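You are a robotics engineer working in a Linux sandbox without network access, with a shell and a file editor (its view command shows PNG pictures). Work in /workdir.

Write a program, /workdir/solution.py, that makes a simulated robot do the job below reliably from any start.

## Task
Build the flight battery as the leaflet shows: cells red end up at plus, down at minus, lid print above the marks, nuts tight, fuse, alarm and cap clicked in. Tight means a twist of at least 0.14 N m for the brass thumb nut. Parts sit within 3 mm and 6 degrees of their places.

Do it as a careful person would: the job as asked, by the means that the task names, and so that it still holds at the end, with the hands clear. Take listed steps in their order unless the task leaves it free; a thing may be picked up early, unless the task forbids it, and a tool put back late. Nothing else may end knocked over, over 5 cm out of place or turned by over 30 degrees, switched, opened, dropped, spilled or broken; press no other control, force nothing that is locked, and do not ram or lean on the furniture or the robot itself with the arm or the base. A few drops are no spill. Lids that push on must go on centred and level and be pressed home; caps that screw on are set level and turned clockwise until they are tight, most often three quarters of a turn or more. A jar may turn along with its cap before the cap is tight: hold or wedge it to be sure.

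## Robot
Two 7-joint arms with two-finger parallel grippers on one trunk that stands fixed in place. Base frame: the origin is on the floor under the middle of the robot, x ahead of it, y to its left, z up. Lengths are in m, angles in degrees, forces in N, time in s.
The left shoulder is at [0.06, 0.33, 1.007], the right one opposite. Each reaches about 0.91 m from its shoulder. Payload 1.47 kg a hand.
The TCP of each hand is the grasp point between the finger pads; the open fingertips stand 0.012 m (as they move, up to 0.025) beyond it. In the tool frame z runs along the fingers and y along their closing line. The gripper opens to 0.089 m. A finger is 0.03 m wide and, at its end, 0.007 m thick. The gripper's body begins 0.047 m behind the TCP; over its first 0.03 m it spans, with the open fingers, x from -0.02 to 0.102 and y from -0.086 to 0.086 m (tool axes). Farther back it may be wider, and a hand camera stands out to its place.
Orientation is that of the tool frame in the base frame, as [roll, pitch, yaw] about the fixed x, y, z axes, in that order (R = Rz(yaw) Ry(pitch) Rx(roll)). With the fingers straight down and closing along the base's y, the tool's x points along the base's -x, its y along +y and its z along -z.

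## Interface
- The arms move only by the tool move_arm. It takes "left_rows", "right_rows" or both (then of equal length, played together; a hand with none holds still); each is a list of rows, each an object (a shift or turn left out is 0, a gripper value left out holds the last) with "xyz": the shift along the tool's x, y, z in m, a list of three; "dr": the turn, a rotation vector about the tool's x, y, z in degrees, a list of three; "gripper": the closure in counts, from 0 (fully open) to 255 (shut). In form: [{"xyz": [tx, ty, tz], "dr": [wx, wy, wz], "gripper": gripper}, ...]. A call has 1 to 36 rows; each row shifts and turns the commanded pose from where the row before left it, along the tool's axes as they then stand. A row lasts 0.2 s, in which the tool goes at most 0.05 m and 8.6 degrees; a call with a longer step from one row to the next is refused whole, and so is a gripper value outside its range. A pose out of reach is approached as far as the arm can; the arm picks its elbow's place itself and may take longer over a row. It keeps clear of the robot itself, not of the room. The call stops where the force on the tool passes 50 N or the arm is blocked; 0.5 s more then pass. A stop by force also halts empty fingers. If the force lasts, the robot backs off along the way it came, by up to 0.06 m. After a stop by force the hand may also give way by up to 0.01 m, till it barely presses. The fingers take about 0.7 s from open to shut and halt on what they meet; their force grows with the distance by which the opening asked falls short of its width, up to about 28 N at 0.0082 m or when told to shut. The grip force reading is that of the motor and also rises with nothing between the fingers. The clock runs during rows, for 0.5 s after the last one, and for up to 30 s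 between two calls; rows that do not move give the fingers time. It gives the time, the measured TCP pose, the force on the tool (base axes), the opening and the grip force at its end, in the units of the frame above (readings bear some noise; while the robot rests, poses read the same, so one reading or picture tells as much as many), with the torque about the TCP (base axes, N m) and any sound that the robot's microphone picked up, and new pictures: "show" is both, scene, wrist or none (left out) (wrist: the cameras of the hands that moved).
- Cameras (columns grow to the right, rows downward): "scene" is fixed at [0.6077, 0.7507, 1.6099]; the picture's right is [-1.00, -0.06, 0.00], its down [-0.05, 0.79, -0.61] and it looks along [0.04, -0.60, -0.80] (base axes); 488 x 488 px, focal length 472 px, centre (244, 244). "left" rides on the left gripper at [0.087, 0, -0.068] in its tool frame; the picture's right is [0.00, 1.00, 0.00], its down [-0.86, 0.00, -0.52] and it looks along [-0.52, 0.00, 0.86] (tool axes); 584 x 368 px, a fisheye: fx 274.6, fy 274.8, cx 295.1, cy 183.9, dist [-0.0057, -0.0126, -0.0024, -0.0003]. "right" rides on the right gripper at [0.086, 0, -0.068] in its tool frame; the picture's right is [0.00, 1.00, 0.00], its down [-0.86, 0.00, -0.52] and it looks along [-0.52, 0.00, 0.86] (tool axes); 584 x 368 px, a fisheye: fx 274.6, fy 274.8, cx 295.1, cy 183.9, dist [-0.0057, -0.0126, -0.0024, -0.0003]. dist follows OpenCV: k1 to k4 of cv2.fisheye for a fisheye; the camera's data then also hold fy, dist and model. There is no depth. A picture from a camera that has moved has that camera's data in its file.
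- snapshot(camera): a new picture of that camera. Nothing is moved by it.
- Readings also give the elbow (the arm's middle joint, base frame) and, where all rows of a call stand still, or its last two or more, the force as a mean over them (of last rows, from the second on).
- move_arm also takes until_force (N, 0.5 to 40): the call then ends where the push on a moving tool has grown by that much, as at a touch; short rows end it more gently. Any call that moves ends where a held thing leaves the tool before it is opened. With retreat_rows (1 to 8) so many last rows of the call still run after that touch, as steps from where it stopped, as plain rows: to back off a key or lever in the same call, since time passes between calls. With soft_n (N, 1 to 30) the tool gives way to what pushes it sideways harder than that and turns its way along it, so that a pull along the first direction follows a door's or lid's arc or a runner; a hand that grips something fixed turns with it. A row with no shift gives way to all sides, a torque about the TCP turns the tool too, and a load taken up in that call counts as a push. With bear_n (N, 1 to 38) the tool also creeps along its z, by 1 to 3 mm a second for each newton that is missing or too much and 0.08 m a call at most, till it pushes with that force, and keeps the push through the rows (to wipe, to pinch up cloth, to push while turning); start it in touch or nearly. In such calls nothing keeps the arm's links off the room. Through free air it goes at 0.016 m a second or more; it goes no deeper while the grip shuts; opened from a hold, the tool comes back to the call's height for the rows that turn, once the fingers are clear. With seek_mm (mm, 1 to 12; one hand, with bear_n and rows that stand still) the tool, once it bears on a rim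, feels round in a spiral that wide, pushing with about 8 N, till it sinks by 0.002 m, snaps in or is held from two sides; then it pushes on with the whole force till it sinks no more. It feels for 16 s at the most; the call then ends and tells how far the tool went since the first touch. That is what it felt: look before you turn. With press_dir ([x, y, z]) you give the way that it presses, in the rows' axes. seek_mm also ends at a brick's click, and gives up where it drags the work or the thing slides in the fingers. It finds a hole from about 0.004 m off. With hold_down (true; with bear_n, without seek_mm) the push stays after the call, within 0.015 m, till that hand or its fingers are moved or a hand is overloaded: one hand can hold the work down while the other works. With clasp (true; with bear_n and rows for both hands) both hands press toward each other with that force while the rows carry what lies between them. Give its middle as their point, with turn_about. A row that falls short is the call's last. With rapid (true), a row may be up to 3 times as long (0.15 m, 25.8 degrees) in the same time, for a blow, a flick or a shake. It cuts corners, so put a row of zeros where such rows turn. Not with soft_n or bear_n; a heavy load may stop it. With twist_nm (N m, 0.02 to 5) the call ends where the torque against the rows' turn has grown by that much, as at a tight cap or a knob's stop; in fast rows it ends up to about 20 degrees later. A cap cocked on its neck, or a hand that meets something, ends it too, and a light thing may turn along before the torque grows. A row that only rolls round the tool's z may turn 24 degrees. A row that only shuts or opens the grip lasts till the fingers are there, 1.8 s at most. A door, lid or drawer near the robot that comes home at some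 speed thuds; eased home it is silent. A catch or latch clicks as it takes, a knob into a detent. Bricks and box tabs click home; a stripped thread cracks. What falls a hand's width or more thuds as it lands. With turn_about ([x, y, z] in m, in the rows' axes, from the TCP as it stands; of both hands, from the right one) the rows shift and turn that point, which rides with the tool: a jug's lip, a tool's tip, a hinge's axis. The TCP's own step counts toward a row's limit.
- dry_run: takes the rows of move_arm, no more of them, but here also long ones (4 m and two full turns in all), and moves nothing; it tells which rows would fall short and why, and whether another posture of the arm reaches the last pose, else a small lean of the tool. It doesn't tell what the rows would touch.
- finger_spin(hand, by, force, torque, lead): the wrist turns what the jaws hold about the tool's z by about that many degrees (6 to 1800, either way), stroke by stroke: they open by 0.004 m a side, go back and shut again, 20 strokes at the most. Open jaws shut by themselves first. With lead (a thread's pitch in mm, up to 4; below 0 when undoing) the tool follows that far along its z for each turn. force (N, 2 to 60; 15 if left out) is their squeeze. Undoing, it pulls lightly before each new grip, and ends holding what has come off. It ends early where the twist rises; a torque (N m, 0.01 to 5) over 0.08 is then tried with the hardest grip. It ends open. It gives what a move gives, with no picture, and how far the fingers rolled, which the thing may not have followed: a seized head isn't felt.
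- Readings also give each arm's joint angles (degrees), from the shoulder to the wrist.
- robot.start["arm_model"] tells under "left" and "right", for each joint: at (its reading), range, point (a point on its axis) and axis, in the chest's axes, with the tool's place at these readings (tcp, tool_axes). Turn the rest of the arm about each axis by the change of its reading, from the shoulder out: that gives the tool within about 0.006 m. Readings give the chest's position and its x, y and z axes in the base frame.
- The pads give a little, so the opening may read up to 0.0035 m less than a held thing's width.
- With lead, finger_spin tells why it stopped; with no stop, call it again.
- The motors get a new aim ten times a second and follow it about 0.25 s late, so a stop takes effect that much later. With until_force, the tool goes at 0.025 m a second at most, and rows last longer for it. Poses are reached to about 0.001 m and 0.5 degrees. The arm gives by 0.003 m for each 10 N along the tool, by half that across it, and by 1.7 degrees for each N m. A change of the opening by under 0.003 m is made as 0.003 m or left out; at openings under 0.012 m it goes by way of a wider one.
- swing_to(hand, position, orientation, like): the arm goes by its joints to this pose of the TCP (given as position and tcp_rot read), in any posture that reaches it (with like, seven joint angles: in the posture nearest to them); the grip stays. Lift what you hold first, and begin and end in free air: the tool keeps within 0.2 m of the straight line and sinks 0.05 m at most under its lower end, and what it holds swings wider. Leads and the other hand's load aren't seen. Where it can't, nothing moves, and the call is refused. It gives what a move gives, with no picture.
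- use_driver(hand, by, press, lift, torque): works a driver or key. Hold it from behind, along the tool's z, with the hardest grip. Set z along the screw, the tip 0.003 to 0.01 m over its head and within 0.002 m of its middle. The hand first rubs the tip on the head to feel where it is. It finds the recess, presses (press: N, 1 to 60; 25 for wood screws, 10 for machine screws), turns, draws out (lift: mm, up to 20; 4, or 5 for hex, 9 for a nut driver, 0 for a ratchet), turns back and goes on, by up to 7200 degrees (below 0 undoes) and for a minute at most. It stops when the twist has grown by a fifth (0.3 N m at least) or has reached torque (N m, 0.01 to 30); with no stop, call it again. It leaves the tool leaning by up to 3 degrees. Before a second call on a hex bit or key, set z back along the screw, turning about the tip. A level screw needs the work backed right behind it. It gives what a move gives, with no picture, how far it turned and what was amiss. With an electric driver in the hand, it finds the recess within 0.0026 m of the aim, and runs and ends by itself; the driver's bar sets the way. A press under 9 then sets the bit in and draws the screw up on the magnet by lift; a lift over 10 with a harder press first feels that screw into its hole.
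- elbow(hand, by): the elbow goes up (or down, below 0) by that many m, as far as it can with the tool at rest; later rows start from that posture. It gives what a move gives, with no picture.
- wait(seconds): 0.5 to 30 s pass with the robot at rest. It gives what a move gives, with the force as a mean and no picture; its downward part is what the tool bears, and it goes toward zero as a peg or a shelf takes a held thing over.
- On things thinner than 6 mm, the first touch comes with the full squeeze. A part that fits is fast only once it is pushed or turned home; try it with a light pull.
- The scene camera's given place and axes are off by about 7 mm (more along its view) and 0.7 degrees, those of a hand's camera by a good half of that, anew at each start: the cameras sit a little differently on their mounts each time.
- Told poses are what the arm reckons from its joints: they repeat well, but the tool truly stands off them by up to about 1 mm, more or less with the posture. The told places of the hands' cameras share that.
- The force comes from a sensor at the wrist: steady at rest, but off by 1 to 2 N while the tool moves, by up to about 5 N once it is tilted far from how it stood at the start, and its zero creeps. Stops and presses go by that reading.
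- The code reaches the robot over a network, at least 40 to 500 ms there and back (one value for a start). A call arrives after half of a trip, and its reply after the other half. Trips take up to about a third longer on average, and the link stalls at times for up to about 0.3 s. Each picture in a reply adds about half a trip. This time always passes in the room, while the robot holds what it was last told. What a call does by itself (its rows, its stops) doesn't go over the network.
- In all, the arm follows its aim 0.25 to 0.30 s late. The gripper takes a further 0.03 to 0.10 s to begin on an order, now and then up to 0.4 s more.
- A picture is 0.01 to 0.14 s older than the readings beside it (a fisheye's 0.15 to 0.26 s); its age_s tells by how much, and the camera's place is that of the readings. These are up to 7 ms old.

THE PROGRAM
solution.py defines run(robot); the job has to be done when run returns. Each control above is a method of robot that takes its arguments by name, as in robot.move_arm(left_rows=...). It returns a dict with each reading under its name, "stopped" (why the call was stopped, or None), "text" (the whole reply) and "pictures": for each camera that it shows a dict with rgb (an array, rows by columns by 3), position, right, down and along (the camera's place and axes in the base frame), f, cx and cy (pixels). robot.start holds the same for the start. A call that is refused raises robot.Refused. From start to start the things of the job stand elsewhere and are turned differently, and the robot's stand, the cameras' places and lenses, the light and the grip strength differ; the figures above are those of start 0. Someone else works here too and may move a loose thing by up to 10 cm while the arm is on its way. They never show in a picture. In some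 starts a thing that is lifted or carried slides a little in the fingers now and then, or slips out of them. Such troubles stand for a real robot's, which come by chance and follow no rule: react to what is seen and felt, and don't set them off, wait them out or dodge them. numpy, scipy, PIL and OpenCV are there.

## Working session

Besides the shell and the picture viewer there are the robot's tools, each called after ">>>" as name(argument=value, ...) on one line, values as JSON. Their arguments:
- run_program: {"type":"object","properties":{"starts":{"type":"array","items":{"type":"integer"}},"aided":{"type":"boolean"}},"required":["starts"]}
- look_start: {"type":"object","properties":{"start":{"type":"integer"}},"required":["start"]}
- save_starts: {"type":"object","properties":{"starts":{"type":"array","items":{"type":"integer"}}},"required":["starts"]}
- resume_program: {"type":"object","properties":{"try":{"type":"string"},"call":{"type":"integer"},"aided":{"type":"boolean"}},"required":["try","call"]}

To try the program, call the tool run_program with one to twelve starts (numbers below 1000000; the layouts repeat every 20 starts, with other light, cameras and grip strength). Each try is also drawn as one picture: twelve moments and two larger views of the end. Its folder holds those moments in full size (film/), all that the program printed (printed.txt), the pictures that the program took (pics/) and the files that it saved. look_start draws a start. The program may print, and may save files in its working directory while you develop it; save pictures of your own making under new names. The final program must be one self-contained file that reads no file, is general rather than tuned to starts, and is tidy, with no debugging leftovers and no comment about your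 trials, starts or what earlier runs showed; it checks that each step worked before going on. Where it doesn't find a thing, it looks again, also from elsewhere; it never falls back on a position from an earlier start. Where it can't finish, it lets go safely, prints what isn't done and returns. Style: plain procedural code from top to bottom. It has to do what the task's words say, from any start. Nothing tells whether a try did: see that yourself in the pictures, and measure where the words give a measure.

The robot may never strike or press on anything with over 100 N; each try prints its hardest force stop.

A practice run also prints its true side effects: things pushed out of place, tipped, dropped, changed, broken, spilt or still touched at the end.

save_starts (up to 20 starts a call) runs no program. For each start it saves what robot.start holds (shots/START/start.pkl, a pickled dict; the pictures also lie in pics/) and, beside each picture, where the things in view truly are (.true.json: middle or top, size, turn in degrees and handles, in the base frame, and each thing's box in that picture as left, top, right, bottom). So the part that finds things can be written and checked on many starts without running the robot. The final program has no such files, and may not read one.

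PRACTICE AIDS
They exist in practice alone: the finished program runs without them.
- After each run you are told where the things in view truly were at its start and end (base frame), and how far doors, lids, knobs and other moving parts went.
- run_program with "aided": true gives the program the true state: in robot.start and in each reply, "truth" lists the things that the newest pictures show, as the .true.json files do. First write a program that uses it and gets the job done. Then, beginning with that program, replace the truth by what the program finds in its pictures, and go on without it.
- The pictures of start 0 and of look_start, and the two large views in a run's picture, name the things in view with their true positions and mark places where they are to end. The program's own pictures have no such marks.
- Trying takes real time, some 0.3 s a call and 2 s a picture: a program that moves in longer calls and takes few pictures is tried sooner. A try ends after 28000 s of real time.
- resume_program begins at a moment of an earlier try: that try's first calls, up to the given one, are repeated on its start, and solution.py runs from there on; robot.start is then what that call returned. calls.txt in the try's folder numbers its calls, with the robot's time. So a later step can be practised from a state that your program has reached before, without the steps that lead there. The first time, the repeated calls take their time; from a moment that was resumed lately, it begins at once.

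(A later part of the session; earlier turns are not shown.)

```bash
cd /workdir/dev; cat src/g_task.py
```

```text
# ---------------------------------------------------------------- the base

def read_marks(base, views):
    """Which wells are marked plus, from -x on, once the base's pose has the marks toward -y. None if unseen."""
    patch = np.moveaxis(np.mgrid[-7:7.1:1, -21:-20, 3:15.1:1], 0, -1).reshape(-1, 3) * MM
    for view, angle in product(views, (0, 180)):
        pose = base["pose"] @ frame(rotation=turn(Z, angle))
        points = carry(pose, patch + np.outer(WELLS, X)[:, None] * MM)
        eye, pixels = view["camera"][:3, 3], pixels_of(view, points)
        if (unit(eye - pose[:3, 3]) @ pose[:3, 1] < -0.35 and in_picture(view, pixels).all()
                and not blocked(eye, points.reshape(-1, 3), all_but(base) + view["hands"]).any()):
            red, green, _ = np.moveaxis(np.log(sample(view["rgb"], pixels) + 8.0), 2, 0)
            mark = green < np.median(green) - 0.2
            if (mark.mean(1) > 0.04).all():
                base["pose"] = pose
                return list(((red - green - np.median(red - green)) * mark).sum(1) / mark.sum(1) > 0.1)
    return None


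def find_marks(robot):
    """Looks at the base's long sides in turn until its marks are read, and begins the pack with it."""
    base, = require(of_kind("base"), "the base is not to be seen")
    spot = carry(base["pose"], 0.01 * Z)
    for side, hand in product(sorted((base["pose"][:3, 1], -base["pose"][:3, 1]), key=lambda side: side[0]), HANDS):
        marks = spot + 0.023 * side + np.outer(WELLS, base["pose"][:3, 0]) * MM
        park(robot, OTHER[hand])
        if take_viewpoint(robot, hand, viewpoints(hand, spot, 0.18, lambda sights: -8 * sights @ unit(side + 0.7 * Z),
                                                  marks, things)):
            views = pictures(robot, hand)
            require(is_there([base], views, PACK_DOUBT, 0.42), "the base is not where it was")
            if plus := read_marks(base, views):
                base["fitted"] = None
                return plus
    raise Setback("the base's marks are not to be seen")


def site_for(base, movable):
    """The best pose for the base, crosswise in front of the robot where both hands reach all of it,
    and those of the movable parts that lie in the way there. None if there is no room."""
    places = resting_places(base, [turn(Z, yaw) for yaw in range(50, 131, 10)],
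                            list(product(np.arange(0.565, 0.63, 0.015), np.arange(-0.09, 0.091, 0.015))),
                            0.008, all_but(base, *movable))
    best, site = np.inf, None
    for pose, room in places:
        cost = np.linalg.norm(pose[:2, 3] - (0.61, 0)) + 0.08 * abs(pose[0, 0]) - min(room, 0.04)
        if cost < best:
            rooms = [gap(base["shape"], pose, cloud_of([thing]), 0.05) for thing in movable]
            cost += sum(0.06 if room < 0.028 else 0.05 - room for room in rooms)
            if cost < best:
                best, site = cost, (pose, [thing for thing, room in zip(movable, rooms) if room < 0.028])
    return site


def bring_base_near(robot):
    """Clears a site for the base and sets it there. Without a site it stays where it is."""
    base, = require(of_kind("base"), "the base is not to be seen")
    small = [thing for thing in things if is_small(thing)]
    if site := site_for(base, small) or site_for(base, small + of_kind("grid") + of_kind("lid")):
        pose, in_the_way = site
        for thing in in_the_way:
            views = inspect(robot, thing)
            choices = staging_choices(thing, Z, pose[:3, 3], 0.17 if is_small(thing) else 0.24)
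            transfer(robot, thing, views, plan_transfer(thing, *choices))
        views, goals = inspect(robot, base), np.array([pose, pose @ frame(rotation=turn(Z, 180))])
        transfer(robot, base, views, plan_transfer(base, goals, np.zeros(2)))
    inspect(robot, base)
    return True


# ---------------------------------------------------------------- the rack

def borne_by(rack):
    plate = rack["shape"]["blocks"][0]
    return [thing for thing in all_but(rack)
            if (np.abs(carry(inverse(rack["pose"]), middle_of(thing))) < plate["half"])[:2].all()]


def slide_rack(robot, rack, cost_of, angle=0):
    homes.setdefault("rack", rack["pose"])
    require(slide(robot, rack, borne_by(rack), cost_of, angle), "the rack cannot be slid")


def draw_rack_near(robot, panel):
    """Slides the rack nearer if it holds this panel out of an upright hand's reach: a leaning hand would wedge
    the panel in its holder. Gives whether it did."""
    rack, = require(of_kind("rack"), "the rack is not to be seen")
    upright = [thing for thing in borne_by(rack) if thing["kind"] == "panel" and abs(thing["pose"][2, 2]) > 0.95]
    if not any(thing is panel for thing in upright) or beyond_reach(middle_of(panel)) < 6 * MM:
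        return False
    slide_rack(robot, rack, lambda shift: np.linalg.norm(shift) + sum(
        5 * beyond_reach(middle_of(thing) + shift) for thing in upright))
    return True


def put_rack_back(robot):
    """Gives whether the rack lies as it did; if not, slides it there."""
    rack, = require(of_kind("rack"), "the rack is not to be seen")
    home = homes.get("rack", rack["pose"])
    angle = twist_between(rack["pose"], home)[5] / DEGREE
    if apart(rack["pose"], home) < 0.02 and abs(angle) < 10:
        return True
    slide_rack(robot, rack, lambda shift: apart(shifted(rack["pose"], shift), home), np.clip(angle, -45, 45))
    return False


# ---------------------------------------------------------------- fitting

# How high over its seat a part is set right on its way in, in mm; the last is just over the rim that takes it.
STATIONS = {"cell": (76, 17), "grid": (55,), "link": (10,), "panel": (54,), "lid": (30,), "nut": (18,),
            "fuse": (13,), "alarm": (11,), "cap": (12,)}
# How high over its seat a part stays until it is spun or pressed home.
PROUD = {"nut": 4 * MM, "fuse": 4.5 * MM, "alarm": 2 * MM, "cap": 2 * MM}
# How much higher than that it has surely passed the last rim, where that is more than 2.3 mm.
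PAST_RIM = {"cell": 6 * MM, "panel": 7 * MM}
PITCH = 0.8 * MM
TIGHT = 0.2  # N m


def seat(kind, host, x, y, z, inverted=False):
    return {"kind": kind, "host": host, "pose": frame(np.array([x, y, z]) * MM, turn(Y, 180 * inverted))}


def seats_of(plus):
    """The parts' places in the leaflet's order, each on the part that takes it."""
    return [*[seat("cell", "base", x, 0, 6 if up else 76, not up) for x, up in zip(WELLS, plus)],
            seat("grid", "base", 0, 0, 71), *[seat("link", "grid", x, 0, 5) for x in WINDOWS],
            *[seat("panel", "base", 0, y, 7) for y in (-16.2, 16.2)], seat("lid", "base", 0, 0, 96),
            *[seat("nut", "lid", x, 0, 12) for x in (-STUD, STUD)],
            *[seat(plug, "lid", x, 0, 20) for plug, x in SOCKETS.items()]]


def over(place, local, height):
    """The pose that high over a seat, for a part whose pose on its host is given."""
    return shifted(host_of(place)["pose"] @ local, height * Z)


def side_step(place):
    """Where a long part is held while it is set right, so that it does not hide the pack from its hand's camera."""
    across = host_of(place)["pose"][:3, 1]
    if place["kind"] == "panel":
        return across * place["pose"][1, 3]
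    return across * np.sign(across[0]) * 0.04 * (place["kind"] in ("grid", "lid"))


def watch(robot, hand, place, local):
    """Brings the other hand's camera to where it sees the held part and its seat from the side."""
    thing, other = holding[hand]["thing"], OTHER[hand]
    height = STATIONS[thing["kind"]][-1] * MM
    marks = carry(over(place, local, height), thing["shape"]["skin"])
    if thing["kind"] != "panel":
        marks = marks[marks[:, 2] < marks[:, 2].min() + 0.012]
    marks = marks[::max(len(marks) // 30, 1)]
    spot, stand = marks.mean(0) + 0.01 * Z, tool_for(hand, over(place, local, height))
    working = [{**hand_thing(hand), "pose": shifted(stand, shift)} for shift in (side_step(place), 0 * Z, -height * Z)]
    own = unit(((stand @ CAMERA)[:3, 3] - spot) * (1, 1, 0))

    def wish(sights):
        return 3 * np.abs(sights[:, 2] - 0.5) + 5 * (unit(sights * (1, 1, 0)) @ own) ** 2

    return take_viewpoint(robot, other, viewpoints(other, spot, 0.15 + 0.3 * thing["shape"]["radius"], wish, marks,
                                                   all_but(thing) + working[:1], working))


def follow_studs(views):
    """Moves the pack by what the tips of its studs show, in pictures that have just been measured."""
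    before = of_kind("base")[0]["pose"]
    studs, views = new_thing("studs", before), [{**view, "camera": view["refined"]} for view in views]
    doubt, view_doubt = spread((0.7, 0.7, 0.1), 0.03), spread(0.02, 0.01)
    (good, count), = measure([[studs]], views, [doubt], [view_doubt] * len(views), (3, 2, 2))
    for thing in things:
        if "fitted" in thing and good > 0.4 * count:
            thing["pose"] = studs["pose"] @ inverse(before) @ thing["pose"]


def misfit(thing, goal):
    """How far aside of a goal the worst corner of a thing is."""
    corners = thing["shape"]["corners"]
    return np.linalg.norm((carry(thing["pose"], corners) - carry(goal, corners))[:, :2], axis=1).max()


def align(robot, hands, place, local, height):
    """Measures the held part against the pack, and moves it until it stands right at that height."""
    hand, kind = hands[0], place["kind"]
    thing, grip = holding[hand]["thing"], holding[hand]["grip"]
    for again in range(4):
        goal = shifted(over(place, local, height), side_step(place))
        if again and misfit(thing, goal) < 1.5 * MM:
            break
        require(not move(robot, hand, tool_for(hand, goal), pace=8 * MM), "the hand met something")
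        views = pictures(robot, *hands)
        shares = measure_held(hand, views, [pack_with(host_of(place))], [PACK_DOUBT])
        require(shares[0] > 0.3, f"the {kind} is not to be seen in the fingers")
        require(shares[1] > 0.4, "the pack is not where it was")
        if kind in ("grid", "lid", "nut"):
            follow_studs(views)
        room = hand_room(grip["width"] + 2 * MM, tool_for(hand, over(place, local, 0)), cloud_of(all_but(thing)))
        require(room > -MM, f"the {kind} has slid too far in the fingers")


def offer(robot, hand, place, local):
    """Carries the held part to the pack, high enough to miss it if it has been shifted, and then down to just
    over its seat. Gives the hands whose cameras watch it."""
    thing, heights = holding[hand]["thing"], np.array(STATIONS[place["kind"]]) * MM
    for again in (False, True):
        goal = shifted(over(place, local, heights[0]), side_step(place))
        extra = max(0.14 - height_of(thing["shape"], goal), 0.02)
        behind = max(host_of(place)["pose"][0, 3] + 0.04 - goal[0, 3], 0) * X * (place["kind"] == "panel")
        stand = tool_for(hand, goal)
        require(any(travel(robot, hand, raised(hand, shifted(stand, shift), height))
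                    for shift, height in ((behind, extra), (0, extra), (0, extra + 0.03), (0, 0.015))),
                "there is no clear way to the pack")
        if again or is_there(pack_with(), pictures(robot, hand), PACK_DOUBT):
            break
        find_pack(look_over_table(robot, 0))
    if behind.any():
        move(robot, hand, shifted(stand, (tool(hand)[2, 3] - stand[2, 3]) * Z))
    hands = (hand, OTHER[hand]) if watch(robot, hand, place, local) else (hand,)
    align(robot, hands, place, local, heights[0] + 0.012)
    if len(heights) > 1:
        move(robot, hand, tool_for(hand, over(place, local, heights[0])), pace=5 * MM)
        require(not move(robot, hand, tool_for(hand, over(place, local, heights[1])), pace=4 * MM, until_force=5),
                f"the {place['kind']} met something on its way in")
    return hands


def height_over(thing, place):
    return thing["pose"][2, 3] - over(place, place["pose"], 0)[2, 3]


def has_snapped():
    return any("snap" in sound or "click" in sound for sound in sounds)


def press(robot, hand, home, rim, most):
    """Pushes a plug down, harder step by step, till it snaps in or stays as high as a rim. The arm bends aside
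    under the load and would tip the pack, so each step gives way to that. Gives how high over its home the tool got."""
    aim = commanded(hand)
    unloaded = np.array(note(robot.wait(seconds=0.5))[hand + "_contact_force"])
    for _ in range(40):
        force, height = readings[hand + "_contact_force"] - unloaded, tool(hand)[2, 3] - home
        if has_snapped() or force[2] > (9 if height > rim else most) or height < -2.5 * MM:
            break
        aims[hand], aim = aim, shifted(aim, np.r_[0.25 * force[:2], -1.2] * MM)
        move(robot, hand, aim)
    aims[hand] = aim
    move(robot, hand, tool(hand), pace=3 * MM)
    return height


def lower_in(robot, hands, place, local):
    """Lowers the held part into its place, trying a little aside where it meets a rim."""
    hand, kind = hands[0], place["kind"]
    height, rest = STATIONS[kind][-1] * MM, PROUD.get(kind, 0)
    rim = rest + PAST_RIM.get(kind, 2.3 * MM)
    steps = host_of(place)["pose"][:3, :3] * (1.35 if kind == "panel" else 0.45, 0.45, 0) * MM
    for attempt in range(14):
        if attempt % 2 == 0:
            align(robot, hands, place, local, height)
        aside = steps @ turn(Z, 137 * attempt) @ X * (max(attempt - 1, 0) / 2) ** 0.7
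        stand = shifted(tool_for(hand, over(place, local, height)), aside)
        move(robot, hand, stand, pace=8 * MM)
        move(robot, hand, shifted(stand, (rest - height - 3 * MM) * Z), pace=max(MM, height / 33), until_force=4)
        left = height_over(holding[hand]["thing"], place)
        if kind in SOCKETS:
            left = press(robot, hand, stand[2, 3] - height, rim, 26)
        if left < rim:
            return
        move(robot, hand, stand, pace=4 * MM)
    raise Setback(f"the {kind} does not go in")


def sits(thing, place, views, doubts, proud=0.0):
    """Measures a part that has been let go. Gives whether it stands straight on its seat, or up to so much higher."""
    height = np.clip(height_over(thing, place), 0, proud)
    pack, middle = pack_with(host_of(place)), frame(thing["shape"]["middle"])
    thing["pose"] = over(place, place["pose"], height)
    (good, count), _ = measure([[thing], pack], views, [spread(1.5, 2), PACK_DOUBT], doubts[:len(views)], WIDE_REACHES)
    error = twist_between(over(place, place["pose"], 0) @ middle, thing["pose"] @ middle)
    return (good > 0.4 * count and np.linalg.norm(error[:2]) < 2.5 * MM and np.linalg.norm(error[3:]) < 6 * DEGREE
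            and -2.5 * MM < height_over(thing, place) < proud + 2.3 * MM)


def seen_to_sit(robot, thing, place, proud=0.0):
    return sits(thing, place, close_views(robot, thing, 2), [spread(1, 0.3)] * 2, proud)


# ---------------------------------------------------------------- making fast

def stand_over(robot, thing, place, height, opening):
    """Brings the handier arm upright over a part that stands in its place. Gives that hand, and the tool pose
    that has the fingertips so high over the part's lower end."""
    along = host_of(place)["pose"][:3, 0]
    heading, spot = np.degrees(np.arctan2(along[1], along[0])), thing["pose"][:3, 3] + (height + 0.07) * Z
    poses = [frame(spot, pointing(heading + angle, 0)) for angle in (0, 180)]
    options = [(strain(angles) + 3 * stretch(hand, pose), hand, pose) for hand, pose in product(HANDS, poses)
               if (angles := posture(hand, pose)) is not None]
    for _, hand, pose in sorted(options, key=lambda option: option[0]):
        park(robot, OTHER[hand])
        open_freely(robot, hand, 0.06)
        if travel(robot, hand, pose):
            proud = np.clip(height_over(thing, place), 0, PROUD[thing["kind"]])
            require(sits(thing, place, pictures(robot, hand), VIEW_DOUBTS, PROUD[thing["kind"]]),
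                    f"the {thing['kind']} is not in its place")
            set_opening(robot, hand, opening)
            stand = frame(over(place, place["pose"], proud + height + tip_at(opening))[:3, 3], pose[:3, :3])
            move(robot, hand, shifted(stand, 0.02 * Z), pace=0.01)
            return hand, stand
    raise Setback("there is no clear way to the pack")


def spin(robot, nut, place, degrees):
    """Spins a nut on its stud by so much at the most. Gives whether it came tight."""
    hand, stand = stand_over(robot, nut, place, 6 * MM, 0.036)
    reached, tight = feel_way(robot, hand, stand) < 2 * MM, False
    aims.pop(hand, None)
    while reached and degrees > 100 and not tight:
        reply = note(robot.finger_spin(hand=hand, by=min(degrees, 1080), force=15, torque=TIGHT, lead=PITCH / MM))
        degrees -= min(degrees, 1080)
        tight = "rose to the torque" in (reply["stopped"] or "")
    let_go(robot, hand, 0.036)
    require(reached, "the fingers do not get round the nut")
    return tight


def run_down(robot, nut, place):
    """Spins a nut nearly down to the lid, as one tight nut alone would lever the lid's other end up.
    Gives whether it went down."""
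    for _ in range(3):
        if height_over(nut, place) > 1.8 * MM:
            spin(robot, nut, place, 360 * (min(height_over(nut, place), PROUD["nut"]) - 0.8 * MM) / PITCH)
            nut["pose"] = over(place, place["pose"], 1.5 * MM)
            require(seen_to_sit(robot, nut, place, PROUD["nut"]), "the nut is not on its stud")
    return height_over(nut, place) < 2.5 * MM


def tighten_nuts(robot):
    one, other = of_kind("nut")
    for nut in (one, other, one):
        require(spin(robot, nut, nut["fitted"], 2160), "a nut does not come tight")
    return all(seen_to_sit(robot, nut, nut["fitted"]) for nut in (one, other))


def press_home(robot, plug, place):
    """Pushes a plug down with the shut fingertips. Gives whether it snapped in."""
    hand, stand = stand_over(robot, plug, place, plug["shape"]["edges"][0][:, 2].max(), 0)
    home = stand[2, 3] - np.clip(height_over(plug, place), 0, PROUD[plug["kind"]])
    move(robot, hand, stand, pace=1 * MM, until_force=4)
    press(robot, hand, home, np.inf, 36)
    rise(robot, hand, 0.04)
    return has_snapped()


def make_fast(robot, thing, place):
    """Spins or presses home what needs it, and takes the part into the pack."""
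    kind = thing["kind"]
    if kind == "nut":
        thing["placed"] = run_down(robot, thing, place)
        require(thing["placed"], "the nut does not take the thread")
    elif kind in SOCKETS:
        thing["placed"] = has_snapped() or press_home(robot, thing, place)
        require(thing["placed"], f"the {kind} does not click in")
        thing["pose"] = over(place, place["pose"], 0)
    thing["fitted"] = place
    return True


# ---------------------------------------------------------------- the job

def insert(robot, plan, place, local):
    """Fits the held part and looks whether it sits. One that slips out over its seat is looked for there first."""
    hand, kind = plan["hand"], place["kind"]
    thing = holding[hand]["thing"]
    try:
        hands = offer(robot, hand, place, local)
        lower_in(robot, hands, place, local)
    except Setback:
        if hand not in holding and misfit(thing, over(place, local, 0)) < 8 * MM:
            things.append({**thing, "pose": over(place, local, PROUD.get(kind, 0))})
        raise
    let_go(robot, hand, plan["release"])
    if not (kind in SOCKETS and has_snapped()):
        require(sits(thing, place, pictures(robot, *hands), VIEW_DOUBTS, PROUD.get(kind, 0)),
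                f"the {kind} does not sit in its place")


def advance(robot, place):
    """Takes the handiest loose part for a seat and fits it, or sets it where a better grip can be had.
    Gives whether the seat is filled."""
    kind, up, host = place["kind"], place["pose"][2, :3], host_of(place)["pose"]
    loose = require([thing for thing in of_kind(kind) if "fitted" not in thing], f"no loose {kind} is to be seen")
    thing = min(loose, key=lambda thing: angle_between(thing["pose"][2, :3], up) / 100 + middle_of(thing)[0]
                + 0.1 * thing.get("tries", 0) - 9 * over_pack(middle_of(thing)))
    thing["tries"], thing["up"], before = thing.get("tries", 0) + 1, up, thing["pose"]
    if thing.pop("placed", True) and sameness(kind, before, host @ place["pose"]) < 0.012:
        if seen_to_sit(robot, thing, place, PROUD.get(kind, 0)):
            return make_fast(robot, thing, place)
        thing["pose"] = before
    if kind == "panel" and draw_rack_near(robot, thing):
        return False
    views, goals = inspect(robot, thing), host @ place["pose"] @ symmetries(kind)
    way_in = side_step(place) + (STATIONS[kind][0] + 25) * MM * Z
    fallen = not is_small(thing) and (abs(thing["pose"][2, 2]) < 0.95 if kind == "panel" else thing["pose"][2, 2] < 0.7)
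    plan = plan_transfer(thing, goals, np.zeros(len(goals)), way_in)
    staging, promising = (None, False) if plan or fallen else plan_staging(thing, up, goals, way_in)
    if plan:
        pick(robot, thing, plan, views)
    elif not promising and not is_small(thing) and (plans := plan_handover(thing, goals, way_in)):
        hand_over(robot, thing, views, *plans)
        plan = plans[1]
    else:
        if staging:
            transfer(robot, thing, views, staging)
        elif not make_room(robot, thing):
            drag(robot, thing)
        thing["tries"] -= 2
        return False
    insert(robot, plan, place, inverse(host) @ plan["goal"])
    return make_fast(robot, thing, place)


def free_hands(robot):
    """Sets down what is held and withdraws both arms."""
    for hand in HANDS:
        if hand in holding:
            put_away(robot, hand)
    for hand in HANDS:
        if not is_parked(hand):
            travel(robot, hand, raised(hand, tool(hand), 0.05), False)
    for hand in HANDS * 2:
        park(robot, hand)


def persist(robot, step, *arguments):
    """Repeats a step until it gives its result. After a setback the hands are freed and the table is looked
    over again, each time from a little elsewhere."""
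    trouble = None
    shunned.clear()
    for attempt in range(20):
        try:
            if trouble:
                free_hands(robot)
                take_stock(robot, 0.035 * (attempt % 3 - 1))
                trouble = None
            if result := step(robot, *arguments):
                return result
        except (Setback, robot.Refused) as setback:
            trouble = setback
    raise Setback(trouble or "it does not get any further")


def get_bearings(robot):
    """Finds how the cameras sit, and then what lies on the table."""
    free_hands(robot)
    for hand in HANDS:
        require(hand in mounts or calibrate_camera(robot, hand), f"the {hand} camera does not show its fingers")
    for aside in (0, 0.035, -0.035):
        if any(len(of_kind(kind)) < count for kind, count in STOCK.items()):
            take_stock(robot, aside)
    return True


def check_plug(robot, plug):
    """Gives whether a plug is seen to be home still, if need be after another push."""
    if seen_to_sit(robot, plug, plug["fitted"]):
        return True
    sounds.clear()
    return press_home(robot, plug, plug["fitted"])


def build(robot, seats):
    last_nut = [place for place in seats if place["kind"] == "nut"][-1]
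    for place in seats:
        if not any(thing.get("fitted") is place for thing in things):
            persist(robot, advance, place)
            if place is last_nut:
                persist(robot, tighten_nuts)
    persist(robot, put_rack_back)
    for kind in SOCKETS:
        persist(robot, check_plug, *of_kind(kind))


def run(robot):
    note(robot.start)
    try:
        persist(robot, get_bearings)
        persist(robot, bring_base_near)
        build(robot, seats_of(persist(robot, find_marks)))
    except Setback as setback:
        fitted = [thing["kind"] for thing in pack_parts()]
        missing = [f"{count - fitted.count(kind)} {kind}" for kind, count in STOCK.items()
                   if kind not in BOARDS and fitted.count(kind) < count]
        print(f"Not done: {setback}. Still to fit: {', '.join(missing) or 'nothing'}.")
    for _ in range(2):
        try:
            return free_hands(robot)
        except Setback:
            for hand in list(holding):
                feel_way(robot, hand, shifted(tool(hand), -0.2 * Z), 3)
                let_go(robot, hand, min(readings[hand + "_gripper_width"] + 0.012, OPEN))
```

```bash
cd /workdir/dev; cat t59.py; echo ------; cat t56.py
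```

```text
import warnings; warnings.simplefilter('ignore')
from t56 import *
import t56, os
OPT=dict(shade=0.35,K=4,lam=0.5,prior=0.01,bad=0.3,wide=1.0); OPT.update(eval('dict(%s)'%(sys.argv[2] if len(sys.argv)>2 else '')))
def likeness2(view):
    if "likeness" not in view:
        rgb = cv2.GaussianBlur(view["rgb"].astype(np.float32), (0, 0), 0.6) / table_grey(view)
        red, green, blue = np.log(np.moveaxis(rgb, 2, 0) + 0.1)
        light = np.log(rgb.max(2) + 0.01)
        layers = []
        for warm, cool, warm_spread, cool_spread, least, most in COLOURS.values():
            w=1
            if view.get('shade') and abs(warm)+abs(cool)>0.3 and cool!=-0.36: least*=OPT['shade']; w=OPT['wide']
            beyond = np.clip(light, float(np.log(least + 0.01)), float(np.log(most))) - light
            square = ((red - green - warm) / warm_spread/w) ** 2 + ((blue - green - cool) / cool_spread/w) ** 2
            layers.append((255 / (1 + (square + (beyond / 0.06) ** 2) / 8) ** 4).astype(np.uint8))
        view["likeness"] = np.array(layers)
    return view["likeness"]
P.likeness=likeness2
LOG=[]
def slides(steps,shift,angle):
    return twisted(np.array([(x * shift, 0, z * shift, 0, a * angle*DEGREE, 0) for x, z, a in product(steps, repeat=3)]))
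def far(thing,one,other):
    c=thing['shape']['corners']; return np.linalg.norm(carry(one,c)-carry(other,c),axis=1).max()
def follow_slide(hand,views,expected):
    thing, pads = holding[hand]["thing"], tool(hand) @ frame(0.015 * Z)
    views=[{**{k:v for k,v in view.items() if k!='likeness'},'camera':view['refined'],'shade':True} for view in views]
    expect(views, all_but(thing))
    score = scorer(thing["shape"], views, middle_of(thing))
    kept=[]
    for angle in OPT.get('angles',(-36,-24,-12,0,12,24,36)):
        poses=pads@twisted(np.array([(x*MM,0,z*MM,0,angle*DEGREE,0) for x,z in product(np.arange(-12,13,1.5),repeat=2)]))@inverse(pads)@expected
        kept.append(poses[score(poses)[0].argmax()])
    res=[]; first=thing['pose']
    for k,pose in enumerate([first]+kept):
        thing['pose']=pose
        (good,count),=measure([[thing]],views,[HELD_DOUBT*OPT.get('free',1)],[spread(0.15,0.05)]*len(views),OPT.get('reach',NARROW_REACHES),[tool(hand)[:3,:3]])
        res.append((good,count,score(thing['pose'][None])[0][0],far(thing,thing['pose'],expected)/MM,thing['pose']))
    most=max(r[1] for r in res)+5
    merit=[(g-OPT['bad']*c)/most+OPT['lam']*e-min(OPT['prior']*d,0.25) for g,c,e,d,_ in res]
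    LOG.append(res)
    thing['pose']=res[np.argmax(merit)][4]
    return np.argmax(merit)>0
def measure_held(hand, views, others=(), doubts=()):
    thing = holding[hand]["thing"]
    thing["pose"] = expected= tool(hand) @ holding[hand]["pose"]
    before = [other["pose"] for other in things]
    def fit(reaches):
        fits = measure([[thing], *others], views, [HELD_DOUBT, *doubts], VIEW_DOUBTS[:len(views)], reaches,[tool(hand)[:3, :3]] + [np.eye(3)] * len(others))
        return fits[:, 0] / (fits[:, 1] + 5)
    shares=fit(WIDE_REACHES)
    if follow_slide(hand,views,expected): shares=fit(WIDE_REACHES[1:])
    holding[hand]["pose"] = inverse(tool(hand)) @ thing["pose"]
    return shares
P.measure_held=measure_held
tr=t56.trial; DATA=[]
def trial(V,t,*a):
    true=t['pose']; r=tr(V,t,*a); DATA.append((t['kind'],not a[3].any(),[(g,c,e,d,far(t,p,true)/MM) for g,c,e,d,p in LOG[-1]])); return r
t56.trial=trial
if __name__=='__main__':
    main(sys.argv[1].split(',')); pickle.dump(DATA,open('/tmp/d_%s.pkl'%sys.argv[1],'wb'))
    for k in sys.argv[1].split(','): print(k,'oracle <1.5 %.2f <3 %.2f'%tuple(np.mean([min(x[4] for x in r)<lim for kk,s,r in DATA if kk==k and not s]) for lim in(1.5,3)))
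------
# held-part measuring: recovery from synthetic slides. python3 t56.py [kinds]
from show import *
import re, prog as P, collections, time
def cases(per):
    out=collections.defaultdict(list)
    for d in sorted(glob.glob('/workdir/runs/03[478]_*'),reverse=True):
        L=open(d+'/log.txt').readlines(); seen=set()
        for i,l in enumerate(L):
            m=re.search(r'> lower_in\(.*seat\((\w+)',l)
            if not m or m[1] in seen: continue
            j=next((k for k in range(i,len(L)) if '< insert' in L[k] or 'SETBACK' in L[k]),None)
            if j is None or 'SETBACK' in L[j]: continue
            blk=L[i:j]; e=next(k for k,x in enumerate(blk) if '< lower_in' in x); blk=blk[:e]
            ms=[(int(x[1]),int(x[2])/(int(x[3])+5)) for y in blk if (x:=re.search(r'measure#(\d+) measure_held \w+ (\d+)/(\d+)',y))]
            if len(ms)>2 or (m[1] in SOCKETS and not any('snap' in x or 'click' in x for x in blk)) or (m[1] not in SOCKETS and sum('< height_over' in x for x in blk)>1): continue
            seen.add(m[1]); out[m[1]].append((d,max(ms,key=lambda x:x[1])[0]))
    return {k:v[:per] for k,v in out.items()}
def setup(d,i):
    m,V,T=load_meas(d,i); t=T[0]; hand=V[0]['hand']; tp=V[0]['hands'][0]['pose']
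    readings[hand+'_position']=tp[:3,3]; readings[hand+'_tcp_rot']=Rotation.from_matrix(tp[:3,:3]).as_euler('xyz',degrees=True)
    group=[T[1]]+[x for x in things if x['kind'] in m['riders'][1] and x is not T[1]]
    return V,t,hand,tp,group
P.centred=lambda pose,grip:pose
def trial(V,t,hand,tp,group,slide,start=None):
    saved=[x['pose'] for x in things]; true=t['pose']; pads=frame(0.015*Z)
    holding[hand]={'thing':t,'grip':None,'pose':pads@twisted(slide)@inverse(pads)@inverse(tp)@(true if start is None else start)}
    sh=P.measure_held(hand,V,[group],[PACK_DOUBT]); c=t['shape']['corners']
    err=np.linalg.norm(carry(true,c)-carry(t['pose'],c),axis=1).max()*1000; set_poses(saved); holding.clear(); return err,sh[0]
def main(kinds,per=8,n=5):
    C=cases(per)
    for k in kinds:
        rng=np.random.default_rng(1); E=[]
        for d,i in C[k]:
            S=setup(d,i); row=[]
            for j in range(n):
                a=rng.uniform(0,2*np.pi); r=rng.uniform(2,8)*MM*(j>0); w=rng.uniform(-1,1)*(j>0)*(20 if is_small(S[1]) else 8)*DEGREE
                row.append(trial(*S,np.array([r*np.cos(a),0,r*np.sin(a),0,w,0]))[0])
            E.append(row)
        E=np.array(E); print(k,'still',E[:,0].round(1),'slid: <1.5 %.2f <3 %.2f >6 %.2f'%((E[:,1:]<1.5).mean(),(E[:,1:]<3).mean(),(E[:,1:]>6).mean()),flush=True)
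if __name__=='__main__': main(sys.argv[1].split(','))
```

```bash
cd /workdir/dev; cat src/d_motion.py; cat ed.py; cat trace.txt | tr '\n' ' '
```

```text
# ---------------------------------------------------------------- the arms

BENT_BACK = -30  # the sixth joint's angle beyond which the wrist counts as bent far back


def joints(hand):
    return np.array(readings[hand + "_joint angles"], float)


def shoulder(hand):
    return np.add(readings["chest position"], readings["arm_model"][hand]["point"][0])


def side_of(hand):
    return np.sign(shoulder(hand)[1])


def chain(hand, angles):
    """For rows of joint angles: the tool's poses, and a point on each joint's axis with that axis."""
    model = readings["arm_model"][hand]
    poses = np.tile(frame(readings["chest position"], np.transpose(readings["chest axes"])), (len(angles), 1, 1))
    axes, points = unit(np.array(model["axis"])), np.array(model["point"])
    turns = twisted(np.pad((angles - model["at"])[..., None] * DEGREE * axes, ((0, 0), (0, 0), (3, 0))))
    turns[..., :3, 3] = points - np.einsum("nkij,kj->nki", turns[..., :3, :3], points)
    pivots, directions = np.zeros((2, len(angles), 7, 3))
    for k in range(7):
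        pivots[:, k], directions[:, k] = poses[:, :3] @ np.r_[points[k], 1], poses[:, :3, :3] @ axes[k]
        poses = poses @ turns[:, k]
    return poses @ frame(model["tcp"], np.transpose(model["tool_axes"])), pivots, directions


def stretch(hand, poses):
    """The share of its length that the arm needs for these tool poses."""
    along = poses[..., :3, 2]
    flange = poses[..., :3, 3] - 0.247 * along - shoulder(hand)
    depth = (flange * along).sum(-1)
    return np.hypot(depth, np.linalg.norm(flange - depth[..., None] * along, axis=-1) - 0.076) / 0.649


def solve_joints(hand, poses, angles, easing=0):
    """Joint angles for the poses from these first guesses, and which of them succeeded. So many of the first
    steps also ease the elbow up."""
    low, high = (np.array(readings["arm_model"][hand]["range"]) + (7, -7)).T
    limits = np.minimum(low, angles), np.maximum(high, angles)
    for step in range(32):
        reached, pivots, axes = chain(hand, angles)
        error = np.c_[poses[:, :3, 3] - reached[:, :3, 3],
                      0.2 * turn_vector(poses[:, :3, :3] @ reached[:, :3, :3].swapaxes(1, 2))]
        slopes = np.concatenate([np.cross(axes, reached[:, None, :3, 3] - pivots), 0.2 * axes], 2) * DEGREE
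        wish = np.zeros_like(angles)
        if step < easing:
            wish[:, 2], wish[:, 6] = -0.4 * angles[:, 2], np.clip(angles[:, 6], -155, 155) - angles[:, 6]
        rest = error - np.einsum("nk,nki->ni", wish, slopes)
        damped = slopes.swapaxes(1, 2) @ slopes + 3e-8 * np.eye(6)
        change = wish + (slopes @ np.linalg.solve(damped, rest[..., None]))[..., 0]
        largest = np.abs(change).max(1, keepdims=True)
        if largest.max() < 0.05:
            break
        angles = np.clip(angles + change * 25 / np.maximum(largest, 25), *limits)
    return angles, np.linalg.norm(error, axis=1) < MM


def posture(hand, pose):
    """An easy posture for a tool pose, or None."""
    if stretch(hand, pose) > 0.992:
        return None
    out = pose[:3, 3] - 0.247 * pose[:3, 2] - shoulder(hand)
    heading = np.arctan2(out[1], out[0]) / DEGREE * readings["arm_model"][hand]["axis"][0][2]
    lean = np.arcsin(pose[:3, 2] @ unit(out * (1, 1, 0))) / DEGREE
    guess = np.array([heading, 15, 0, 95, 0, 70 - lean, 0])
    (reached,), _, (axes,) = chain(hand, guess[None])
    left = reached[:3, :3].T @ pose[:3, :3]
    roll = np.arctan2(left[1, 0] - left[0, 1], left[0, 0] + left[1, 1]) / DEGREE * np.sign(axes[6] @ reached[:3, 2])
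    rolls = [roll] if abs(roll) < 120 else [roll, roll - 360 * np.sign(roll)]
    angles, solved = solve_joints(hand, np.array([pose] * len(rolls)),
                                  np.array([np.r_[guess[:6], np.clip(roll, -160, 160)] for roll in rolls]), 22)
    return min(angles[solved], key=strain, default=None)


def strain(angles):
    """A cost for a posture that is twisted, stretched or near a joint's end."""
    return (abs(angles[2]) + max(abs(angles[4]) - 60, 0) + 2 * max(abs(angles[6]) - 140, 0)
            + max(50 - angles[3], 0) + max(angles[3] - 155, 0) + max(BENT_BACK - angles[5], 0) / 2) / 30


def arm_balls(hand, angles):
    """Centres and radii of balls that cover an arm from its elbow to the gripper."""
    (pose,), (pivots,), _ = chain(hand, angles[None])
    centres = np.r_[np.linspace(pivots[3], pivots[5], 6), carry(pose, np.outer((-0.19, -0.25), Z))]
    return centres, np.array([0.075, 0.065, 0.06, 0.06, 0.06, 0.07, 0.05, 0.055])


# ---------------------------------------------------------------- keeping clear

def cloud_of(bodies):
    return np.concatenate([np.zeros((0, 3))] + [carry(body["pose"], body["shape"]["skin"]) for body in bodies])


def arm_skin(hand, angles):
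    centres, radii = arm_balls(hand, angles)
    return (centres[:, None] + radii[:, None, None] * SIGHTS[::2]).reshape(-1, 3)


def obstacles(hand):
    """Points on all that a hand must keep off, the other arm included."""
    held, other = [holding[hand]["thing"]] if hand in holding else [], OTHER[hand]
    return np.r_[cloud_of(all_but(*held) + [hand_thing(other)]), arm_skin(other, joints(other))]


def gap(shape, pose, cloud, enough=0.04):
    """The room between a body and a cloud of points, up to what is enough."""
    points = carry(inverse(pose), cloud)
    points = points[(np.abs(points - shape["middle"]) < shape["half"] + enough).all(1)]
    return min([enough] + [distance_to(block, points).min() for block in shape["blocks"]
                           if len(points) and block["colour"] != "hole"])


def arm_gap(hand, angles, cloud):
    centres, radii = arm_balls(hand, angles)
    apart = np.sqrt(((cloud[::3, None] - centres) ** 2).sum(2).min(0))
    return (np.minimum(apart, centres[:, 2] - TABLE) - radii).min()


def room_at(hand, pose, cloud):
    """The room round a hand and what it holds at a tool pose."""
    bodies = [(hand_thing(hand)["shape"], pose)]
    if hand in holding:
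        bodies.append((holding[hand]["thing"]["shape"], pose @ holding[hand]["pose"]))
    return min(min(gap(shape, at, cloud), height_of(shape, at)) for shape, at in bodies)


# ---------------------------------------------------------------- moving

def squeeze_of(grip):
    """The opening to ask for the full grip."""
    return max(grip["width"] - 9 * MM, 0)


def note(reply):
    """Takes in a reply's readings. What a hand holds goes along with it, as long as it keeps the fingers apart."""
    readings.update({name: value for name, value in reply.items() if name != "pictures"})
    sounds.append(str(reply.get("heard")))
    for hand, hold in list(holding.items()):
        thing = hold["thing"]
        thing["pose"] = tool(hand) @ hold["pose"]
        if readings[hand + "_gripper_width"] < squeeze_of(hold["grip"]) + 1.2 * MM:
            del holding[hand]
            things[:] = things if "fitted" in thing else all_but(thing)
            raise Setback(f"the {thing['kind']} slipped out of the fingers")
    return reply


def rows_through(start, poses, pace):
    """Rows that lead through the poses, and the pose in which they end. Each makes up for the last one's rounding."""
    rows, at = [], start
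    for begin, end in zip([start, *poses], poses):
        twist = twist_between(begin, end)
        count = int(max(np.linalg.norm(twist[:3]) / pace, np.linalg.norm(twist[3:]) / DEGREE / 7)) + 1
        for pose in begin @ twisted(np.outer(np.arange(1, count + 1) / count, twist)):
            step = twist_between(at, pose)
            rows.append({"xyz": step[:3].round(4).tolist(), "dr": np.degrees(step[3:]).round(1).tolist()})
            at = at @ twisted(np.r_[rows[-1]["xyz"], np.radians(rows[-1]["dr"])])
    return rows, at


def move(robot, hand, *poses, pace=0.03, **guard):
    """Moves the tool straight through the poses; gives why it stopped early, or None. Rows count from the
    commanded pose, about which the measured one scatters, so that pose is kept track of."""
    rows, end = rows_through(aims.pop(hand, tool(hand)), poses, pace)
    for first in range(0, len(rows), 36):
        stopped = note(robot.move_arm(**{hand + "_rows": rows[first:first + 36]}, **guard))["stopped"]
        if stopped:
            return stopped
    if apart(end, tool(hand)) < 3 * MM:
        aims[hand] = end @ twisted(twist_between(end, tool(hand)) * np.repeat((0.25, 0.7), 3))
    return None


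def set_opening(robot, hand, width):
    counts = np.interp(-width / MM, (-88.8, -66.8, -44, -22.1, -12, 0), (0, 64, 128, 192, 220, 255))
    note(robot.move_arm(**{hand + "_rows": [{"gripper": round(counts)}]}))


def raised(hand, pose, height):
    """A pose that much higher, and nearer to the shoulder where the arm would be too short."""
    pose = shifted(pose, height * Z)
    inward = unit((shoulder(hand) - pose[:3, 3]) * (1, 1, 0))
    return shifted(pose, inward * min(height, 0.7 * max(stretch(hand, pose) - 0.97, 0)))


def straight_is_clear(hand, start, end, cloud, margin):
    twist = twist_between(start, end)
    count = int(np.linalg.norm(twist[:3]) / 0.02 + np.linalg.norm(twist[3:]) / DEGREE / 8) + 1
    return all(room_at(hand, start @ twisted(twist * k / count), cloud) > margin for k in range(1, count))


def swing_is_clear(hand, start, end, cloud):
    count = int(np.abs(end - start).max() / 5) + 4
    path = np.linspace(start, end, count)
    return all(room_at(hand, pose, cloud) > 0.022 and arm_gap(hand, angles, cloud) > 0.005
               for angles, pose in zip(path, chain(hand, path)[0]))


def exits(hand, pose, angles, cloud, margin):
    """Poses in free air that a straight line joins with this one, upward or toward the hand's own side,
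    each with its distance and its posture."""
    homeward = unit((parking(hand)[:3, 3] - pose[:3, 3]) * (1, 1, 0))
    steps = (0, 0), (0.04, 0), (0.09, 0), (0.15, 0), (0.22, 0), (0.04, 0.08), (0.1, 0.14)
    ends = np.array([raised(hand, shifted(pose, aside * homeward), height) for height, aside in steps])
    postures, solved = solve_joints(hand, ends, np.array([angles] * len(ends)))
    postures[0], solved[0] = angles, True
    return [(apart(pose, end), end, at) for end, at in zip(ends[solved], postures[solved])
            if room_at(hand, end, cloud) > 0.025 and arm_gap(hand, at, cloud) > 0.005
            and straight_is_clear(hand, pose, end, cloud, margin)]


def route(hand, goal):
    """A clear way to a pose: where to rise to, where to swing to and in which posture. None if there is none."""
    start, cloud = tool(hand), obstacles(hand)
    room, room_there, final = room_at(hand, start, cloud), room_at(hand, goal, cloud), posture(hand, goal)
    if final is None or room_there < min(room, 0):
        return None
    margin = min(room, room_there, 0.012) - 3 * MM
    if (np.abs(final - joints(hand)).max() < 25 and np.linalg.norm(twist_between(start, goal)[3:]) < 25 * DEGREE
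            and straight_is_clear(hand, start, goal, cloud, margin)):
        return start, None, None
    pairs = product(exits(hand, start, joints(hand), cloud, margin), exits(hand, goal, final, cloud, margin))
    for (_, rise, first), (_, top, last) in sorted(pairs, key=lambda pair: np.hypot(pair[0][0], pair[1][0])):
        if swing_is_clear(hand, first, last, cloud):
            return rise, top, last
    return None


def apart(one, other):
    return np.linalg.norm(one[:3, 3] - other[:3, 3])


def swing(robot, hand, pose, angles):
    """Moves by the joints to a pose in a posture, in pieces so that the arm keeps to the way that was checked.
    Where a piece is refused, or might be swung in another posture, the tool is led along the same curve.
    Gives why it stopped early, or None."""
    pieces = int(np.abs(angles - joints(hand)).max() / (50 if hand in holding else 130)) + 1
    path = np.linspace(joints(hand), angles, 10 * pieces + 1)
    poses = np.r_[chain(hand, path[:-1])[0], [pose]]
    for end in range(10, len(path), 10):
        reply, euler = None, Rotation.from_matrix(poses[end, :3, :3]).as_euler("xyz", degrees=True)
        aims.pop(hand, None)
        if path[end, 5] > BENT_BACK:
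            with suppress(robot.Refused):
                reply = note(robot.swing_to(hand=hand, position=poses[end, :3, 3].tolist(), orientation=euler.tolist(),
                                            like=path[end].tolist()))
        if stopped := reply["stopped"] if reply else move(robot, hand, *poses[end - 9:end + 1]):
            return stopped
    return None


def travel(robot, hand, goal, make_way=True):
    """Brings the tool to a pose through free air; the other arm steps aside if it has to."""
    way, other = route(hand, goal), OTHER[hand]
    if way is None:
        return make_way and not is_parked(other) and park(robot, other) and travel(robot, hand, goal, False)
    rise, top, angles = way
    stopped = ((apart(rise, tool(hand)) > MM and move(robot, hand, rise))
               or (top is not None and swing(robot, hand, top, angles))
               or ((top is None or apart(top, goal) > MM) and move(robot, hand, goal)))
    return not stopped and apart(tool(hand), goal) < 4 * MM


def pointing(heading, lean, roll=0):
    """The fingers down and leaning toward a heading; with no roll the camera is on that side."""
    return turn(Z, heading) @ turn(Y, -lean) @ np.diag([1.0, -1, -1]) @ turn(Z, roll)


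def parking(hand):
    return frame((0.42, 0.5 * side_of(hand), 1.0), pointing(0, 15))


def is_parked(hand):
    return apart(tool(hand), parking(hand)) < 0.02


def park(robot, hand):
    return hand not in holding and (is_parked(hand) or travel(robot, hand, parking(hand), False))


# ---------------------------------------------------------------- looking

CAMERA = frame((0.0865, 0, -0.068), np.transpose([(0, 1, 0), (-0.8556, 0, -0.5177), (-0.5177, 0, 0.8556)]))


def pictures(robot, *hands):
    """Fresh pictures from the hands' cameras, taken at rest."""
    note(robot.wait(seconds=0.5))
    return [view_from(hand, robot.snapshot(camera=hand)["pictures"][hand]) for hand in hands]


def aimed(rotation, spot, distance, above=0):
    """The tool pose whose camera sees the spot at a distance, so many degrees above the picture's middle."""
    return frame(spot - rotation @ carry(CAMERA, turn(X, above) @ Z * distance), rotation)


def viewpoints(hand, spot, distance, wish, marks, others, reserved=()):
    """Tool poses with room, best first, from which the camera sees the marks past the other things.
    The wish gives the cost of each direction from the spot to the camera."""
    out = spot - shoulder(hand)
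    ahead = np.arctan2(out[1], out[0]) / DEGREE
    rotations = [pointing(ahead, 0, roll) for roll in range(-150, 151, 30)]
    rotations += [pointing(ahead + side, lean, roll) for side in range(-160, 181, 20) for lean in (15, 30, 45, 60, 72)
                  for roll in (range(-150, 181, 30) if lean < 50 else (0, -40, 40, -80, 80)) if abs(side) + lean < 190]
    choices = list(product(rotations, (1, 1.25, 1.6), (-5, 8, 20)))
    poses = np.array([aimed(rotation, spot, distance * scale, above) for rotation, scale, above in choices])
    eyes = (poses @ CAMERA)[:, :3, 3]
    turning = np.linalg.norm(turn_vector(poses[:, :3, :3] @ tool(hand)[:3, :3].T), axis=1)
    across = np.maximum(side_of(hand) * (spot[1] - poses[:, 1, 3] + 0.1 * poses[:, 1, 2]) + 0.04, 0)
    costs = wish(unit(eyes - spot)) + 0.3 * turning + 25 * across * (OTHER[hand] in holding)
    costs += [3 * scale + abs(above - 8) / 40 for _, scale, above in choices]
    usable = np.flatnonzero((stretch(hand, poses) < 0.98) & (poses[:, 2, 3] > TABLE + 0.045))
    cloud, found = np.r_[obstacles(hand), cloud_of(reserved)], []
    for k in usable[np.argsort(costs[usable])]:
        while found and min(found)[0] <= costs[k]:
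            yield poses[found.pop(found.index(min(found)))[1]]
        if room_at(hand, poses[k], cloud) > 0.025 and (hidden := blocked(eyes[k], marks, others).mean()) < 0.7:
            angles = posture(hand, poses[k])
            if angles is not None and strain(angles) < 2.5 and arm_gap(hand, angles, cloud) > 0.02:
                found.append((costs[k] + 3 * hidden + 0.3 * strain(angles), k))
    yield from (poses[k] for _, k in sorted(found))


def take_viewpoint(robot, hand, poses):
    return any(travel(robot, hand, pose, False) for _, pose in zip(range(5), poses))


import sys
def rep(f,a,b,n=1):
    p='/workdir/dev/src/'+[x for x in __import__('os').listdir('/workdir/dev/src') if x.startswith(f+'_')][0]
    s=open(p).read(); assert s.count(a)==n,(f,s.count(a),a[:80]); open(p,'w').write(s.replace(a,b))
def redef(f,name,new):
    import re
    p='/workdir/dev/src/'+[x for x in __import__('os').listdir('/workdir/dev/src') if x.startswith(f+'_')][0]
    s=open(p).read(); m=re.search(r'^def %s\(.*?(?=\n\n\n|\n*\Z)'%name,s,re.S|re.M); assert m,name
    open(p,'w').write(s[:m.start()]+new.strip('\n')+s[m.end():])
calibrate_camera take_stock -search inspect pick set_down insert advance free_hands put_away bring_base_near find_marks -plan_transfer -plan_staging -site_for watch align offer lower_in -misfit -height_over -follow_slide -sits let_go tighten_nuts spin make_fast press_home find_pack slide_rack press  hand_over drag tilt_in -plan_handover grasp check_plug -seen_to_sit make_room slide
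```

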